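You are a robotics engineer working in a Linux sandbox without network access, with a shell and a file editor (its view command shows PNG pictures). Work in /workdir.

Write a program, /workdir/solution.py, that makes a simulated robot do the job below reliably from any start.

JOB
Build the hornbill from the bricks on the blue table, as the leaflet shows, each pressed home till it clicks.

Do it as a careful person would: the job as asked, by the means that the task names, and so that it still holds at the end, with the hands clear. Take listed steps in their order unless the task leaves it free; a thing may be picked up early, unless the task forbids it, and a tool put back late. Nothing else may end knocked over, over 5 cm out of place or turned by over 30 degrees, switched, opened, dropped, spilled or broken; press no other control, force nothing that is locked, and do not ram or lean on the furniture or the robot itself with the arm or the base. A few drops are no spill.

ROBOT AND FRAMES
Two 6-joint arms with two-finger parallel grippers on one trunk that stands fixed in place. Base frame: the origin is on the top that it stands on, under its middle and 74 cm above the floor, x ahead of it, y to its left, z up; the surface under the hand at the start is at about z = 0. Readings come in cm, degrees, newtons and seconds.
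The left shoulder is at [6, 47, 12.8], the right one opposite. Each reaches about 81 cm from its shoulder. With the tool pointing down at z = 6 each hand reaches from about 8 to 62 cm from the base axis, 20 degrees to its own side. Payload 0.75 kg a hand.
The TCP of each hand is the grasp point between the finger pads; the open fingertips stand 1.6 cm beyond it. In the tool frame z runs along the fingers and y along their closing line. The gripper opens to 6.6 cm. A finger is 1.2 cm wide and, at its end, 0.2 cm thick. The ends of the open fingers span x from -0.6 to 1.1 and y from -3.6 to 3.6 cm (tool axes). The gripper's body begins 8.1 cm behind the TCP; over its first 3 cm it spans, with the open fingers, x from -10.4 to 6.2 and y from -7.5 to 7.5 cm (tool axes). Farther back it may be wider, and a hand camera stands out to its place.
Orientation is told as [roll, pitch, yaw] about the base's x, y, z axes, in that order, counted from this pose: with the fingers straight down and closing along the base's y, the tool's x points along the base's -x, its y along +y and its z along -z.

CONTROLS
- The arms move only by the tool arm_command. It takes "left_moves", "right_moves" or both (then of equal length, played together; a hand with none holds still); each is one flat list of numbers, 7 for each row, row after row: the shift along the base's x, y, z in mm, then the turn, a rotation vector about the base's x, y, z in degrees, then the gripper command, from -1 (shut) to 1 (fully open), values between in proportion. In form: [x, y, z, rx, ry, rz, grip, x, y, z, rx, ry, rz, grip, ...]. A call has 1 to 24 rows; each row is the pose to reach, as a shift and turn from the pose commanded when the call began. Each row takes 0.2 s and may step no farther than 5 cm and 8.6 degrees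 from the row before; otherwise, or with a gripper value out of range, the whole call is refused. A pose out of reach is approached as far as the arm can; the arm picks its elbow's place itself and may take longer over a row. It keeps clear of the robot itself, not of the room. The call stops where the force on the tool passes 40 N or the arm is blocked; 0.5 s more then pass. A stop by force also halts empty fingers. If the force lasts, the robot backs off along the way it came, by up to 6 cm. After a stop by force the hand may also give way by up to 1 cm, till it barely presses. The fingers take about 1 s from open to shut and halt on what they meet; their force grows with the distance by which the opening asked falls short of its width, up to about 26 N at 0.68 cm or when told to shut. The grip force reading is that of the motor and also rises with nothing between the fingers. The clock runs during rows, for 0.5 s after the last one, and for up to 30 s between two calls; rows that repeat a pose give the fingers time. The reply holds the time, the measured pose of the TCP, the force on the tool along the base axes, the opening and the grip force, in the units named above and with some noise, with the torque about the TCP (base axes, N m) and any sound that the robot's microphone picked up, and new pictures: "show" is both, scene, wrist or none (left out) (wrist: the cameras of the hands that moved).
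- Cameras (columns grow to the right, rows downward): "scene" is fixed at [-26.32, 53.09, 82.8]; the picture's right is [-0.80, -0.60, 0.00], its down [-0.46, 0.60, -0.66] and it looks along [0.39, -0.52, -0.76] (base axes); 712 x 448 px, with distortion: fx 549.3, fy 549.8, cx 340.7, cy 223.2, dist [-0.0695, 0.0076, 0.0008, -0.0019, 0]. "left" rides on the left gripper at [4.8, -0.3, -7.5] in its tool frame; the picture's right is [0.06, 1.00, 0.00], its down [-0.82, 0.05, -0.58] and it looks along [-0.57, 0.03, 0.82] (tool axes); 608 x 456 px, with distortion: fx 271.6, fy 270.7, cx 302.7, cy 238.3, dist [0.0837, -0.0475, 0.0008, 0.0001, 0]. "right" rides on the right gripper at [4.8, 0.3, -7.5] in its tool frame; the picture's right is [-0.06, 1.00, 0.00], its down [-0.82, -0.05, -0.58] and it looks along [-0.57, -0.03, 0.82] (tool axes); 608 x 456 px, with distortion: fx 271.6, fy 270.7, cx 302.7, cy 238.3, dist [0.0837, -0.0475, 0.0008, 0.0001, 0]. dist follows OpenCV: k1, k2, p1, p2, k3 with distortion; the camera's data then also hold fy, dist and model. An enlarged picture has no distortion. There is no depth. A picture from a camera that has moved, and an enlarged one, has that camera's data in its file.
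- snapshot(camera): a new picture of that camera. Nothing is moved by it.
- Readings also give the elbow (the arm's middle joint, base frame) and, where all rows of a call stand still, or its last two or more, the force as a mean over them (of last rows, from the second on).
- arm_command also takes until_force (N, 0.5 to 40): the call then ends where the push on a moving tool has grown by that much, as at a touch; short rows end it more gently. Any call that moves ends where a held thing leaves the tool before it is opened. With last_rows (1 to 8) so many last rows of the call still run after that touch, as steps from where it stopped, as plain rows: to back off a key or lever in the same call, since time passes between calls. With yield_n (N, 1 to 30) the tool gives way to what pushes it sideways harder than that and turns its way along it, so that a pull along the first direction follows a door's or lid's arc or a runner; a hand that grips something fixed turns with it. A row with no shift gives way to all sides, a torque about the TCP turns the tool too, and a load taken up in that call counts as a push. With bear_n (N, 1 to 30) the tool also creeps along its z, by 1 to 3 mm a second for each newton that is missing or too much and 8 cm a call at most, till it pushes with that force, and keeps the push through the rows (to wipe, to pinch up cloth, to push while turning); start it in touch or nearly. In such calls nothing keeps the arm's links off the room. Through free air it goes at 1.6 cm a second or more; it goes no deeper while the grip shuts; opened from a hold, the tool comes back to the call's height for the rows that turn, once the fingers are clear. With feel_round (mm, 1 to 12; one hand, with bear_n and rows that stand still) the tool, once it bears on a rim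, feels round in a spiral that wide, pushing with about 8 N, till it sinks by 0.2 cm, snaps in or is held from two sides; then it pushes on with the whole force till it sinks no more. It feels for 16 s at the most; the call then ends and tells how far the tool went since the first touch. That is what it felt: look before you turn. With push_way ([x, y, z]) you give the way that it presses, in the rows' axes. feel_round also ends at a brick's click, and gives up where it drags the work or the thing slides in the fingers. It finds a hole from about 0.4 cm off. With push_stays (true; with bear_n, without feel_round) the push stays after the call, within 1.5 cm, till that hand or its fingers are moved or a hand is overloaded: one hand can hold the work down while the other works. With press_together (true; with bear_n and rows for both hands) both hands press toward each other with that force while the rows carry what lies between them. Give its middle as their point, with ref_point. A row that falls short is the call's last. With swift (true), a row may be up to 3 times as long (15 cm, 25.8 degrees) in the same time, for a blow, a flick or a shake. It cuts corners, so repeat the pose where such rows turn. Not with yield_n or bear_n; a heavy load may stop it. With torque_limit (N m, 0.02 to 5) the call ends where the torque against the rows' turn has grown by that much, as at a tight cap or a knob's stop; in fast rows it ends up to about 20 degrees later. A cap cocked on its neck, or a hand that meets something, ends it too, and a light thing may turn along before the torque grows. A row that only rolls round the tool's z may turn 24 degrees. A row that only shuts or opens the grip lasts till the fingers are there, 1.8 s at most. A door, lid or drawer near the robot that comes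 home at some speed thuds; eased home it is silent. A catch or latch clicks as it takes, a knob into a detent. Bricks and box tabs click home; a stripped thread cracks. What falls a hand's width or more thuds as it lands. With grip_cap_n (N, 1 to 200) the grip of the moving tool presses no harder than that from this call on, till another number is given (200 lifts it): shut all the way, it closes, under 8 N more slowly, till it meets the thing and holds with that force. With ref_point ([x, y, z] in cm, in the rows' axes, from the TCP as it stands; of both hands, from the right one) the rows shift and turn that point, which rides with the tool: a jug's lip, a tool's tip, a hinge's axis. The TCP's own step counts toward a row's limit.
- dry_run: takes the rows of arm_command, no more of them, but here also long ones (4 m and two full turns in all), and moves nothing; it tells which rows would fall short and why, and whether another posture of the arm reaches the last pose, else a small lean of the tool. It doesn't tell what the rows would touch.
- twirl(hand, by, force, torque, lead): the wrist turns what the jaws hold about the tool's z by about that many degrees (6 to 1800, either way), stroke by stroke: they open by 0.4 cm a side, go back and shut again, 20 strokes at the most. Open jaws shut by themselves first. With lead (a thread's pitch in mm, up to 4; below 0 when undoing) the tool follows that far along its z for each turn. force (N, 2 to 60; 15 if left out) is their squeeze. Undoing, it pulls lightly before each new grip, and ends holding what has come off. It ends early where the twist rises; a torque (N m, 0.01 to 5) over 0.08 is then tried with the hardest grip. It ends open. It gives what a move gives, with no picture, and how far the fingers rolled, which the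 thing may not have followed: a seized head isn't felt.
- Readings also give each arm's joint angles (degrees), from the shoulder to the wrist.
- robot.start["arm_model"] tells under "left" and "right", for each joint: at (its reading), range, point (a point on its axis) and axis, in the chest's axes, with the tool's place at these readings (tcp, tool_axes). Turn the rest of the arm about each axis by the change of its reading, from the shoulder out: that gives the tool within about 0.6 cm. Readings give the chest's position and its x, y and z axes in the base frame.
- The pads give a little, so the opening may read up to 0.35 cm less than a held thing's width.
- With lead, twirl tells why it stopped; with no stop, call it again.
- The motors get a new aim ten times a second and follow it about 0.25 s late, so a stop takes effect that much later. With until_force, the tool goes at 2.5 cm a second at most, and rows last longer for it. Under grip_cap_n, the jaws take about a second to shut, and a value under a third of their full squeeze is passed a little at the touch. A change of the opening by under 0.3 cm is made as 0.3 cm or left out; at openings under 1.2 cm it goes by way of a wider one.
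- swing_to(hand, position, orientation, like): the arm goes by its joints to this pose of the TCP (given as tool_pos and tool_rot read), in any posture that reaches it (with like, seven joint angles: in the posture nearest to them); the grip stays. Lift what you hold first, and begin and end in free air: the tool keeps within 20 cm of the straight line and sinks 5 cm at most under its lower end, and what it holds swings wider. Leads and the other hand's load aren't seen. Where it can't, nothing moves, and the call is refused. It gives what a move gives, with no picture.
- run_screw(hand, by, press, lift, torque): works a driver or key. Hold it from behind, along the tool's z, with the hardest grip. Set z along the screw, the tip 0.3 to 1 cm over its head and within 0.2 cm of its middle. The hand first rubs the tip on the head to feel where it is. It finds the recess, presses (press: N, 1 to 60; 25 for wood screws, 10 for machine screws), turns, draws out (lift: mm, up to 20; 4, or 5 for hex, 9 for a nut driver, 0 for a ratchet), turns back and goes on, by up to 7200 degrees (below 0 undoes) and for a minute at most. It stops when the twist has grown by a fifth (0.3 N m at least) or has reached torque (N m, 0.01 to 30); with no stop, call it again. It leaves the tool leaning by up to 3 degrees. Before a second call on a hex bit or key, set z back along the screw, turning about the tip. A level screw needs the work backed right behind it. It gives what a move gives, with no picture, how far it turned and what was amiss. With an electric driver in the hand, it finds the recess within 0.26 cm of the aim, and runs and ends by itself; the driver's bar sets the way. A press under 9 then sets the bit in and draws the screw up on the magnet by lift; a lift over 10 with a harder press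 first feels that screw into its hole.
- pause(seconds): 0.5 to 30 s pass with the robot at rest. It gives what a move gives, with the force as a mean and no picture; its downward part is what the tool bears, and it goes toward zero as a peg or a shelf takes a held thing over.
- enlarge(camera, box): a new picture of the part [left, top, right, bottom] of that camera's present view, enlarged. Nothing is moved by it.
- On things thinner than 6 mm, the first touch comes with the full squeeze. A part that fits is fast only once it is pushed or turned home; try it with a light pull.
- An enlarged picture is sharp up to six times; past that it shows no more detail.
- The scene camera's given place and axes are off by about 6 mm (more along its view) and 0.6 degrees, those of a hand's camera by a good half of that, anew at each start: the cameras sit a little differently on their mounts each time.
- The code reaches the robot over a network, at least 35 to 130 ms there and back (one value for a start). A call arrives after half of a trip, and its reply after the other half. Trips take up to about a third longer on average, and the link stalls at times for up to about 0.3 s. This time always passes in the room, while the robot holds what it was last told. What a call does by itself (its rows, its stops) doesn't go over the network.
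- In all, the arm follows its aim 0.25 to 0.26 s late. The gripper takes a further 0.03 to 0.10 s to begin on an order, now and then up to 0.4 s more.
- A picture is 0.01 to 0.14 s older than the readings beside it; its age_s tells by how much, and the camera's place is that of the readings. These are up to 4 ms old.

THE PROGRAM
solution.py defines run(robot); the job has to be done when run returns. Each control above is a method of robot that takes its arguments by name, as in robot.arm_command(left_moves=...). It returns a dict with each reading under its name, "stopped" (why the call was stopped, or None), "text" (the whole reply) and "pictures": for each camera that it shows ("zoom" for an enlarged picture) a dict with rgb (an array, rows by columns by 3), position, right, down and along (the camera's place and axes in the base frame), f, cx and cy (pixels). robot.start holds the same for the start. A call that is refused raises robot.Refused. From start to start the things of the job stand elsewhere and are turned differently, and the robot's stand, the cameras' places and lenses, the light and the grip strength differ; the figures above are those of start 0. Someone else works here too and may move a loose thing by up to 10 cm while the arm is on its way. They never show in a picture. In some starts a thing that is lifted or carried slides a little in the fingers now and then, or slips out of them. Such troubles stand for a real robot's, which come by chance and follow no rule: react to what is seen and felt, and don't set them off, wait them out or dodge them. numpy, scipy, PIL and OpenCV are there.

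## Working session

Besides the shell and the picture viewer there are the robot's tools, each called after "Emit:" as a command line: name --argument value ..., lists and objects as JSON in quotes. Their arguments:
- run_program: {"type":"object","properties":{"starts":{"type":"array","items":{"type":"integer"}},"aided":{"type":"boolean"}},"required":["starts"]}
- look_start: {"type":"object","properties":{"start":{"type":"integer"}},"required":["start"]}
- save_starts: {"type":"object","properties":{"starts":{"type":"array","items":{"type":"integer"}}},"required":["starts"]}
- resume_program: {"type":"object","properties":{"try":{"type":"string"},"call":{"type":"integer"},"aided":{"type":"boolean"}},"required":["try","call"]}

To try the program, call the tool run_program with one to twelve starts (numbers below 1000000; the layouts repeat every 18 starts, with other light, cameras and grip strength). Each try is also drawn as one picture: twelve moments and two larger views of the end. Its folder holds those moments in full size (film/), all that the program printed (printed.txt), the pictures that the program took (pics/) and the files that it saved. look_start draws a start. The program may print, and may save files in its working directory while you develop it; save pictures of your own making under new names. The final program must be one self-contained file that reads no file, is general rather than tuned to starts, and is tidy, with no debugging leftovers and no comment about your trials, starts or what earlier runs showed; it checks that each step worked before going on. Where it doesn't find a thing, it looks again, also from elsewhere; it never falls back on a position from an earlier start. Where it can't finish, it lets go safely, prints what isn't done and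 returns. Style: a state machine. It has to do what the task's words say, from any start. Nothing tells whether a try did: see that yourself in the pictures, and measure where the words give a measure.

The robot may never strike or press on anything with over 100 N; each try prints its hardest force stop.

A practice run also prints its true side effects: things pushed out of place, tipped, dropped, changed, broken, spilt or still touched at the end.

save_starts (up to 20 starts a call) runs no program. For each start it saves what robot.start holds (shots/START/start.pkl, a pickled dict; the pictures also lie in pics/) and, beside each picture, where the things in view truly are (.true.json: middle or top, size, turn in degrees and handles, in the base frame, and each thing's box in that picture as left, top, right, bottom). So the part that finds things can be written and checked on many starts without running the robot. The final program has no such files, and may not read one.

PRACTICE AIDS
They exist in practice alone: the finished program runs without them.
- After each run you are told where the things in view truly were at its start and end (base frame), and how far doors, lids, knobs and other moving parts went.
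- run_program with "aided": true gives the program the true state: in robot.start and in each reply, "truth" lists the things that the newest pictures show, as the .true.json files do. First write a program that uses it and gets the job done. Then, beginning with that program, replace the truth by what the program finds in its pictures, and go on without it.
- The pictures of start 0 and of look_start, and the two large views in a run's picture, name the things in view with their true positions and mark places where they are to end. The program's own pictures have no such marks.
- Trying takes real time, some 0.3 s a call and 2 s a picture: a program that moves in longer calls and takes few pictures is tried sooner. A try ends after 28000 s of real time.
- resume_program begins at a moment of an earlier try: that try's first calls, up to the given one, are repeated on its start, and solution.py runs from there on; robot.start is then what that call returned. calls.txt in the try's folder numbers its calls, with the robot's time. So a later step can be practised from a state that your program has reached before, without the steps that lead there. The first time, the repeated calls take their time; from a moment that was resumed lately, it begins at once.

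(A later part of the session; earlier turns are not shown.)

Emit:
run_program --starts '[112,113,114,115,116,117,127,124,122,120,118,126]'

```text
start 112: the program ran to its end; ended at 771 s after 584 calls; force stops 0; side effects: none; picture: runs/034_start112/film.png
truly, at the start (base frame, cm): green base plate middle [22.9, -11.5, 0.5], turned -110.0 degrees; brown two-by-four brick middle [33.6, -15.6, 1.2], turned 72.0 degrees; white two-by-two sloped brick middle [29.8, 1.0, 1.2], turned -139.0 degrees; white two-by-three brick middle [27.7, -40.0, 1.2], turned 31.0 degrees; black two-by-two sloped brick middle [19.0, 11.2, 1.2], turned 5.0 degrees; black two-by-two brick middle [22.1, 2.0, 1.2], turned 145.0 degrees; black two-by-two sloped brick middle [30.4, 12.0, 1.2], turned -51.0 degrees; yellow two-by-three sloped brick middle [5.1, -11.1, 1.2], turned 15.0 degrees; leaflet middle [50.2, -4.7, 13.3], turned -90.0 degrees
truly, at the end (base frame, cm): green base plate middle [20.9, -14.5, 0.5], turned -108.0 degrees; brown two-by-four brick middle [20.9, -14.5, 1.8], turned 72.0 degrees; white two-by-two sloped brick middle [19.5, -19.1, 1.8], turned -108.0 degrees; white two-by-three brick middle [21.2, -13.7, 3.7], turned 72.0 degrees; black two-by-two sloped brick middle [20.0, -17.6, 3.7], turned -107.0 degrees; black two-by-two brick middle [21.4, -13.0, 5.7], turned 163.0 degrees; black two-by-two sloped brick middle [20.5, -16.0, 5.7], turned -107.0 degrees; black two-by-two brick middle [20.9, -14.5, 7.6], turned -17.0 degrees; yellow two-by-three sloped brick middle [22.1, -10.7, 7.6], turned 73.0 degrees; red two-by-two sloped brick middle [21.4, -13.0, 9.5], turned -107.0 degrees
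The hornbill is built.
real 967 cpu 73 strokes 51 halts 1

start 113: the program ran to its end; ended at 769 s after 564 calls; force stops 0; side effects: none; picture: runs/034_start113/film.png
truly, at the start (base frame, cm): green base plate middle [21.8, 6.4, 0.5], turned -114.0 degrees; brown two-by-four brick middle [14.9, -12.9, 1.2], turned 94.0 degrees; white two-by-two sloped brick middle [22.7, 27.1, 1.2], turned -150.0 degrees; white two-by-three brick middle [22.9, -12.0, 1.2], turned 101.0 degrees; black two-by-two sloped brick middle [19.2, 36.3, 1.2], turned -96.0 degrees; black two-by-two brick middle [9.9, 19.3, 1.2], turned 33.0 degrees; black two-by-two sloped brick middle [34.1, 22.0, 1.2], turned -171.0 degrees; black two-by-two brick middle [-0.7, -10.0, 1.2], turned -118.0 degrees; yellow two-by-three sloped brick middle [33.6, -26.0, 1.2], turned -117.0 degrees; red two-by-two sloped brick middle [9.5, 24.9, 1.2], turned 96.0 degrees; leaflet middle [53.6, 2.6, 13.3], turned -86.0 degrees
truly, at the end (base frame, cm): green base plate middle [19.9, 9.7, 0.5], turned -117.0 degrees; white two-by-two sloped brick middle [17.8, 5.4, 1.8], turned -117.0 degrees; black two-by-two sloped brick middle [19.2, 8.3, 5.7], turned -117.0 degrees; black two-by-two sloped brick middle [18.5, 6.8, 3.7], turned -117.0 degrees; black two-by-two brick middle [19.9, 9.7, 7.6], turned 63.0 degrees; yellow two-by-three sloped brick middle [21.7, 13.2, 7.6], turned 63.0 degrees; red two-by-two sloped brick middle [20.6, 11.1, 9.5], turned -117.0 degrees
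The hornbill is built.
real 884 cpu 51 strokes 47 halts 0

start 114: the program ran to its end; ended at 678 s after 500 calls; force stops 0; side effects: none; picture: runs/034_start114/film.png
truly, at the start (base frame, cm): green base plate middle [29.8, -4.7, 0.5], turned -10.0 degrees; brown two-by-four brick middle [22.2, -36.5, 1.2], turned 127.0 degrees; white two-by-two sloped brick middle [34.4, -16.2, 1.2], turned 95.0 degrees; white two-by-three brick middle [26.3, -21.0, 1.2], turned -166.0 degrees; black two-by-two sloped brick middle [27.8, 26.4, 1.2], turned 126.0 degrees; black two-by-two brick middle [24.4, 7.9, 1.2], turned -43.0 degrees; black two-by-two sloped brick middle [15.6, -6.8, 1.2], turned 20.0 degrees; black two-by-two brick middle [17.9, 2.3, 1.2], turned 107.0 degrees; yellow two-by-three sloped brick middle [13.7, -26.9, 1.2], turned -11.0 degrees; red two-by-two sloped brick middle [8.6, -10.8, 1.2], turned -117.0 degrees; leaflet middle [53.6, -11.5, 13.3], turned -99.0 degrees
truly, at the end (base frame, cm): green base plate middle [28.5, -7.4, 0.5], turned -7.0 degrees; white two-by-two sloped brick middle [33.2, -8.0, 1.8], turned -7.0 degrees; white two-by-three brick middle [27.7, -7.3, 3.7], turned -7.0 degrees; black two-by-two sloped brick middle [30.0, -7.6, 5.7], turned -7.0 degrees; black two-by-two brick middle [28.5, -7.4, 7.6], turned -97.0 degrees; black two-by-two sloped brick middle [31.6, -7.8, 3.7], turned -7.0 degrees; yellow two-by-three sloped brick middle [24.5, -6.9, 7.6], turned 173.0 degrees; red two-by-two sloped brick middle [26.9, -7.2, 9.5], turned -7.0 degrees
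The hornbill is built.
real 844 cpu 60 strokes 50 halts 0

start 115: the program ran to its end; ended at 720 s after 551 calls; force stops 0; side effects: none; picture: runs/034_start115/film.png
truly, at the start (base frame, cm): green base plate middle [17.3, -11.1, 0.5], turned -125.0 degrees; brown two-by-four brick middle [34.5, -17.2, 1.2], turned -148.0 degrees; white two-by-two sloped brick middle [39.4, 5.8, 1.2], turned 105.0 degrees; white two-by-three brick middle [29.3, -5.6, 1.2], turned 16.0 degrees; black two-by-two sloped brick middle [35.4, 29.0, 1.2], turned -127.0 degrees; black two-by-two brick middle [35.7, 11.3, 1.2], turned 169.0 degrees; black two-by-two sloped brick middle [17.9, 2.7, 1.2], turned 85.0 degrees; black two-by-two brick middle [34.7, -26.0, 1.2], turned 156.0 degrees; yellow two-by-three sloped brick middle [3.1, -19.7, 1.2], turned 138.0 degrees; red two-by-two sloped brick middle [32.8, 16.8, 1.2], turned 159.0 degrees; leaflet middle [61.9, 5.3, 13.3], turned -88.0 degrees
truly, at the end (base frame, cm): green base plate middle [16.9, -14.2, 0.5], turned -122.0 degrees; brown two-by-four brick middle [16.9, -14.2, 1.8], turned -122.0 degrees; white two-by-two sloped brick middle [14.3, -18.3, 1.8], turned -122.0 degrees; white two-by-three brick middle [17.3, -13.5, 3.7], turned 58.0 degrees; black two-by-two sloped brick middle [16.1, -15.6, 5.7], turned -122.0 degrees; black two-by-two brick middle [16.9, -14.2, 7.6], turned -32.0 degrees; black two-by-two sloped brick middle [15.2, -16.9, 3.7], turned -122.0 degrees; black two-by-two brick middle [17.8, -12.9, 5.7], turned 148.0 degrees; yellow two-by-three sloped brick middle [19.0, -10.8, 7.6], turned 58.0 degrees; red two-by-two sloped brick middle [17.8, -12.9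, 9.5], turned -122.0 degrees
The hornbill is built.
real 845 cpu 50 strokes 43 halts 0

start 116: the program ran to its end; ended at 744 s after 532 calls; force stops 0; side effects: none; picture: runs/034_start116/film.png
truly, at the start (base frame, cm): green base plate middle [26.1, 9.5, 0.5], turned -88.0 degrees; brown two-by-four brick middle [24.6, -31.7, 1.2], turned -32.0 degrees; white two-by-two sloped brick middle [21.9, 26.1, 1.2], turned -47.0 degrees; white two-by-three brick middle [12.4, -0.4, 1.2], turned -135.0 degrees; black two-by-two sloped brick middle [21.0, -9.9, 1.2], turned 126.0 degrees; black two-by-two brick middle [33.2, 19.6, 1.2], turned 144.0 degrees; black two-by-two sloped brick middle [35.2, 31.8, 1.2], turned -102.0 degrees; black two-by-two brick middle [36.7, -32.9, 1.2], turned 104.0 degrees; yellow two-by-three sloped brick middle [26.4, -23.0, 1.2], turned -98.0 degrees; red two-by-two sloped brick middle [14.2, 14.3, 1.2], turned 3.0 degrees; leaflet middle [58.9, 2.0, 13.3], turned -78.0 degrees
truly, at the end (base frame, cm): green base plate middle [23.8, 13.6, 0.5], turned -92.0 degrees; brown two-by-four brick middle [23.8, 13.6, 1.8], turned -92.0 degrees; white two-by-two sloped brick middle [23.6, 8.8, 1.8], turned -92.0 degrees; white two-by-three brick middle [23.9, 14.4, 3.7], turned -92.0 degrees; black two-by-two sloped brick middle [23.8, 12.0, 5.7], turned -92.0 degrees; black two-by-two brick middle [23.9, 15.2, 5.7], turned 178.0 degrees; black two-by-two sloped brick middle [23.7, 10.4, 3.7], turned -92.0 degrees; black two-by-two brick middle [23.8, 13.6, 7.6], turned -3.0 degrees; yellow two-by-three sloped brick middle [24.0, 17.6, 7.6], turned 88.0 degrees; red two-by-two sloped brick middle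 [23.9, 15.2, 9.5], turned -93.0 degrees
The hornbill is built.
real 838 cpu 54 strokes 39 halts 0

start 117: the program ran to its end; ended at 671 s after 503 calls; force stops 0; side effects: none; picture: runs/034_start117/film.png
truly, at the start (base frame, cm): green base plate middle [39.3, -6.1, 0.5], turned 123.0 degrees; brown two-by-four brick middle [23.3, -19.8, 1.2], turned 108.0 degrees; white two-by-two sloped brick middle [17.4, -0.4, 1.2], turned -141.0 degrees; white two-by-three brick middle [40.1, -23.0, 1.2], turned 174.0 degrees; black two-by-two sloped brick middle [19.1, 8.4, 1.2], turned -75.0 degrees; black two-by-two brick middle [26.2, 12.7, 1.2], turned 8.0 degrees; black two-by-two sloped brick middle [27.2, -3.1, 1.2], turned -95.0 degrees; black two-by-two brick middle [18.3, -29.1, 1.2], turned -126.0 degrees; yellow two-by-three sloped brick middle [28.8, 2.4, 1.2], turned 178.0 degrees; red two-by-two sloped brick middle [32.6, 25.1, 1.2], turned 73.0 degrees; leaflet middle [62.2, 6.5, 13.3], turned -92.0 degrees
truly, at the end (base frame, cm): green base plate middle [37.7, -8.7, 0.5], turned 123.0 degrees; brown two-by-four brick middle [37.7, -8.7, 1.8], turned 123.0 degrees; white two-by-two sloped brick middle [40.3, -12.7, 1.8], turned -57.0 degrees; white two-by-three brick middle [37.2, -8.0, 3.7], turned 124.0 degrees; black two-by-two sloped brick middle [38.6, -10.0, 5.7], turned -56.0 degrees; black two-by-two brick middle [37.7, -8.7, 7.6], turned -146.0 degrees; black two-by-two sloped brick middle [39.5, -11.4, 3.7], turned -57.0 degrees; yellow two-by-three sloped brick middle [35.5, -5.4, 7.6], turned 124.0 degrees; red two-by-two sloped brick middle [36.8, -7.3, 9.5], turned -56.0 degrees
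The hornbill is built.
real 796 cpu 58 strokes 38 halts 0

start 127: the program ran to its end; ended at 748 s after 506 calls; force stops 0; side effects: none; picture: runs/034_start127/film.png
truly, at the start (base frame, cm): green base plate middle [13.9, 6.8, 0.5], turned 102.0 degrees; brown two-by-four brick middle [22.2, 23.3, 1.2], turned -127.0 degrees; white two-by-two sloped brick middle [11.4, -31.8, 1.2], turned -163.0 degrees; white two-by-three brick middle [9.4, 18.9, 1.2], turned 134.0 degrees; black two-by-two sloped brick middle [33.9, -1.9, 1.2], turned -149.0 degrees; black two-by-two brick middle [16.8, -26.3, 1.2], turned 176.0 degrees; black two-by-two brick middle [18.1, -12.5, 1.2], turned -133.0 degrees; yellow two-by-three sloped brick middle [14.1, 31.4, 1.2], turned -25.0 degrees; red two-by-two sloped brick middle [6.7, -11.5, 1.2], turned 49.0 degrees
truly, at the end (base frame, cm): green base plate middle [13.5, 6.4, 0.5], turned 103.0 degrees; brown two-by-four brick middle [13.5, 6.4, 1.8], turned 103.0 degrees; white two-by-two sloped brick middle [14.6, 1.7, 1.8], turned -77.0 degrees; white two-by-three brick middle [13.3, 7.2, 3.7], turned -77.0 degrees; black two-by-two sloped brick middle [13.9, 4.8, 5.7], turned -77.0 degrees; black two-by-two brick middle [13.5, 6.4, 7.6], turned 103.0 degrees; black two-by-two sloped brick middle [14.2, 3.3, 3.7], turned -77.0 degrees; black two-by-two brick middle [13.2, 7.9, 5.7], turned -77.0 degrees; yellow two-by-three sloped brick middle [12.6, 10.3, 7.6], turned 102.0 degrees; red two-by-two sloped brick middle [13.1, 7.9, 9.5], turned -78.0 degrees
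The hornbill is built.
real 841 cpu 52 strokes 41 halts 1

start 124: the program ran to its end; ended at 759 s after 595 calls; force stops 0; side effects: none; picture: runs/034_start124/film.png
truly, at the start (base frame, cm): green base plate middle [14.6, -9.8, 0.5], turned 116.0 degrees; brown two-by-four brick middle [24.7, -29.9, 1.2], turned -22.0 degrees; white two-by-two sloped brick middle [8.5, 3.1, 1.2], turned 82.0 degrees; white two-by-three brick middle [2.3, -31.6, 1.2], turned -86.0 degrees; black two-by-two sloped brick middle [1.6, 20.2, 1.2], turned 104.0 degrees; black two-by-two brick middle [13.3, 27.3, 1.2], turned 128.0 degrees; black two-by-two sloped brick middle [27.1, 3.0, 1.2], turned -117.0 degrees; black two-by-two brick middle [27.5, -6.5, 1.2], turned 170.0 degrees; yellow two-by-three sloped brick middle [0.7, -24.6, 1.2], turned 126.0 degrees; red two-by-two sloped brick middle [5.1, 28.6, 1.2], turned -144.0 degrees; leaflet middle [48.0, -8.9, 13.3], turned -103.0 degrees
truly, at the end (base frame, cm): green base plate middle [13.7, -14.0, 0.5], turned 118.0 degrees; brown two-by-four brick middle [13.7, -14.0, 1.8], turned -62.0 degrees; white two-by-two sloped brick middle [16.0, -18.2, 1.8], turned -62.0 degrees; white two-by-three brick middle [13.3, -13.3, 3.7], turned -62.0 degrees; black two-by-two sloped brick middle [14.5, -15.4, 5.7], turned -62.0 degrees; black two-by-two brick middle [13.7, -14.0, 7.6], turned 28.0 degrees; black two-by-two sloped brick middle [15.2, -16.8, 3.7], turned -62.0 degrees; black two-by-two brick middle [12.9, -12.6, 5.7], turned -152.0 degrees; yellow two-by-three sloped brick middle [11.8, -10.5, 7.6], turned 118.0 degrees; red two-by-two sloped brick middle [12.9, -12.6, 9.5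], turned -62.0 degrees
The hornbill is built.
real 909 cpu 67 strokes 48 halts 0

start 122: the program ran to its end; ended at 722 s after 517 calls; force stops 3, the hardest at 43 N; side effects: none; picture: runs/034_start122/film.png
truly, at the start (base frame, cm): green base plate middle [38.3, 12.4, 0.5], turned -166.0 degrees; brown two-by-four brick middle [10.3, -23.8, 1.2], turned 89.0 degrees; white two-by-two sloped brick middle [24.1, -7.7, 1.2], turned -70.0 degrees; white two-by-three brick middle [27.7, -28.2, 1.2], turned -25.0 degrees; black two-by-two sloped brick middle [31.7, 43.8, 1.2], turned 113.0 degrees; black two-by-two brick middle [40.3, 23.8, 1.2], turned -99.0 degrees; black two-by-two sloped brick middle [15.7, 21.0, 1.2], turned -43.0 degrees; black two-by-two brick middle [16.7, -7.7, 1.2], turned 163.0 degrees; yellow two-by-three sloped brick middle [27.7, -20.1, 1.2], turned -47.0 degrees; red two-by-two sloped brick middle [16.1, 14.0, 1.2], turned 112.0 degrees; leaflet middle [60.0, 6.3, 13.3], turned -95.0 degrees
truly, at the end (base frame, cm): green base plate middle [35.7, 14.6, 0.5], turned -168.0 degrees; brown two-by-four brick middle [35.7, 14.6, 1.8], turned 12.0 degrees; white two-by-two sloped brick middle [31.0, 13.6, 1.8], turned -168.0 degrees; white two-by-three brick middle [36.5, 14.8, 3.7], turned -168.0 degrees; black two-by-two sloped brick middle [34.1, 14.2, 5.7], turned -168.0 degrees; black two-by-two brick middle [37.3, 14.9, 5.7], turned -168.0 degrees; black two-by-two sloped brick middle [32.6, 13.9, 3.7], turned -168.0 degrees; black two-by-two brick middle [35.7, 14.6, 7.6], turned 103.0 degrees; yellow two-by-three sloped brick middle [39.6, 15.4, 7.6], turned 12.0 degrees; red two-by-two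 sloped brick middle [37.3, 14.9, 9.5], turned -168.0 degrees
The hornbill is built.
real 794 cpu 45 strokes 37 halts 0

start 120: the program ran to its end; ended at 768 s after 579 calls; force stops 0; side effects: none; picture: runs/034_start120/film.png
truly, at the start (base frame, cm): green base plate middle [16.5, 20.6, 0.5], turned -78.0 degrees; brown two-by-four brick middle [34.1, -29.0, 1.2], turned -100.0 degrees; white two-by-two sloped brick middle [36.0, -1.6, 1.2], turned -97.0 degrees; white two-by-three brick middle [8.1, -14.1, 1.2], turned 55.0 degrees; black two-by-two sloped brick middle [32.4, 26.2, 1.2], turned -109.0 degrees; black two-by-two brick middle [14.7, 4.5, 1.2], turned 164.0 degrees; black two-by-two sloped brick middle [21.7, 1.7, 1.2], turned 17.0 degrees; black two-by-two brick middle [11.9, -34.8, 1.2], turned 7.0 degrees; yellow two-by-three sloped brick middle [23.2, -28.0, 1.2], turned 35.0 degrees; red two-by-two sloped brick middle [15.8, -11.6, 1.2], turned -149.0 degrees; leaflet middle [52.2, -13.0, 13.3], turned -91.0 degrees
truly, at the end (base frame, cm): green base plate middle [14.8, 24.6, 0.5], turned -80.0 degrees; white two-by-two sloped brick middle [15.6, 19.9, 1.8], turned -80.0 degrees; black two-by-two sloped brick middle [15.4, 21.5, 3.7], turned -80.0 degrees; black two-by-two brick middle [14.8, 24.6, 7.6], turned -170.0 degrees; black two-by-two sloped brick middle [15.1, 23.0, 5.7], turned -80.0 degrees; yellow two-by-three sloped brick middle [14.1, 28.5, 7.6], turned 100.0 degrees; red two-by-two sloped brick middle [14.5, 26.2, 9.5], turned -80.0 degrees
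The hornbill is built.
real 897 cpu 56 strokes 39 halts 0

start 118: the program ran to its end; ended at 792 s after 552 calls; force stops 0; side effects: none; picture: runs/034_start118/film.png
truly, at the start (base frame, cm): green base plate middle [19.1, -8.2, 0.5], turned 20.0 degrees; brown two-by-four brick middle [19.5, -29.4, 1.2], turned 45.0 degrees; white two-by-two sloped brick middle [29.1, 2.8, 1.2], turned -97.0 degrees; white two-by-three brick middle [38.6, 0.1, 1.2], turned -76.0 degrees; black two-by-two sloped brick middle [32.3, 24.2, 1.2], turned 45.0 degrees; black two-by-two brick middle [24.4, 43.4, 1.2], turned -76.0 degrees; black two-by-two sloped brick middle [29.7, 9.1, 1.2], turned 31.0 degrees; black two-by-two brick middle [21.6, 15.0, 1.2], turned -44.0 degrees; yellow two-by-three sloped brick middle [16.6, 1.7, 1.2], turned -174.0 degrees; red two-by-two sloped brick middle [24.5, 27.6, 1.2], turned -41.0 degrees; leaflet middle [58.0, 10.0, 13.3], turned -85.0 degrees
truly, at the end (base frame, cm): green base plate middle [18.3, -12.1, 0.5], turned 21.0 degrees; brown two-by-four brick middle [18.3, -12.1, 1.8], turned 21.0 degrees; white two-by-two sloped brick middle [13.8, -13.8, 1.8], turned -159.0 degrees; white two-by-three brick middle [19.0, -11.8, 3.7], turned -159.0 degrees; black two-by-two sloped brick middle [16.8, -12.7, 5.7], turned -159.0 degrees; black two-by-two brick middle [18.3, -12.1, 7.6], turned 21.0 degrees; black two-by-two sloped brick middle [15.3, -13.3, 3.7], turned -159.0 degrees; black two-by-two brick middle [19.8, -11.5, 5.7], turned -69.0 degrees; yellow two-by-three sloped brick middle [22.0, -10.7, 7.6], turned 21.0 degrees; red two-by-two sloped brick middle [19.8, -11.5, 9.5], turned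 -159.0 degrees
The hornbill is built.
real 897 cpu 65 strokes 39 halts 0

start 126: the program ran to its end; ended at 806 s after 552 calls; force stops 1, the hardest at 45 N; side effects: none; picture: runs/034_start126/film.png
truly, at the start (base frame, cm): green base plate middle [28.7, -2.1, 0.5], turned -145.0 degrees; brown two-by-four brick middle [38.6, -30.2, 1.2], turned -21.0 degrees; white two-by-two sloped brick middle [1.9, -10.5, 1.2], turned -38.0 degrees; white two-by-three brick middle [12.4, -9.3, 1.2], turned -148.0 degrees; black two-by-two sloped brick middle [9.3, 9.8, 1.2], turned -13.0 degrees; black two-by-two brick middle [2.1, 28.0, 1.2], turned 93.0 degrees; black two-by-two sloped brick middle [20.7, 30.6, 1.2], turned 0.0 degrees; black two-by-two brick middle [22.6, -25.5, 1.2], turned 52.0 degrees; yellow two-by-three sloped brick middle [28.3, 13.9, 1.2], turned -34.0 degrees; red two-by-two sloped brick middle [17.3, 1.5, 1.2], turned -65.0 degrees; leaflet middle [55.6, -4.7, 13.3], turned -90.0 degrees
truly, at the end (base frame, cm): green base plate middle [31.3, -10.7, 0.5], turned -168.0 degrees; brown two-by-four brick middle [31.3, -10.7, 1.8], turned -168.0 degrees; white two-by-two sloped brick middle [26.6, -11.7, 1.8], turned -168.0 degrees; white two-by-three brick middle [32.1, -10.5, 3.7], turned -168.0 degrees; black two-by-two sloped brick middle [29.8, -11.1, 5.7], turned -168.0 degrees; black two-by-two brick middle [31.3, -10.7, 7.6], turned -78.0 degrees; black two-by-two sloped brick middle [28.2, -11.4, 3.7], turned -168.0 degrees; black two-by-two brick middle [32.9, -10.4, 5.7], turned 12.0 degrees; yellow two-by-three sloped brick middle [35.2, -9.9, 7.6], turned 12.0 degrees; red two-by-two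 sloped brick middle [32.9, -10.4, 9.5], turned -168.0 degrees
The hornbill is built.
real 1009 cpu 92 strokes 67 halts 1
```

```bash
cd /workdir && cp -r src src_v34 && ls && wc -l src/*.py && python dev/sum.py 34 126 | head -150
```

```text
build.sh
dev
pics
runs
shots
solution.py
src
src_v19
src_v22
src_v23
src_v24
src_v30
src_v34
start0
v
  146 src/a_geom.py
  154 src/b_fit.py
  217 src/c_arm.py
  374 src/d_find.py
  290 src/e_plan.py
  695 src/f_job.py
 1876 total
[0] step 1: prep SURV@6 <bro2x4b/R 0.50> vm app gr fit... pr click25. H0.84/-0.11 TAMP@96 click30 H0.84/-0.14
[105] step 2: <whi2x2s/R 0.95> app gr fit... pr. H0.84/0.58 NOCLICK TAMP@136 click30 H0.86/0.60
[145] step 3: <whi2x3b/R 0.50> app gr fit....... pr click20. H0.85/0.36 TAMP@182 click30 H0.85/0.35
[191] step 4: <bla2x2s/L 2.38> vm app gr fit..... pr click15. H0.84/-0.56 TAMP@232 click30 H0.87/-0.50
[241] step 5: <bla2x2b/R 0.80> vm app gr fit... pr click10. H0.86/-0.40 TAMP@279 click30 H0.84/-0.42
[288] step 6: <bla2x2s/L 2.75> vm app gr fit.... pr click15. H0.86/-0.56 TAMP@327 click30 H0.89/-0.85
[336] step 7: <bla2x2b/L 2.30> app gr fit.... pr click15. H0.91/-0.69 TAMP@367 click30 H0.88/-0.75
[376] step 8: <yel2x3s/L 1.30> app gr fit...... pr click10. H0.84/0.23 TAMP@409 click30 H0.84/-0.23
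[418] step 9: <red2x2s/R 1.05> vm app gr fit... PUT@454 vm view_seat look_round app gr fit........ pr. fit............ PUT@528 HALT@532(row 6 (right hand): the force on the tool passed its limit a) REC@532 TAMP@538
[549] step 10:
```

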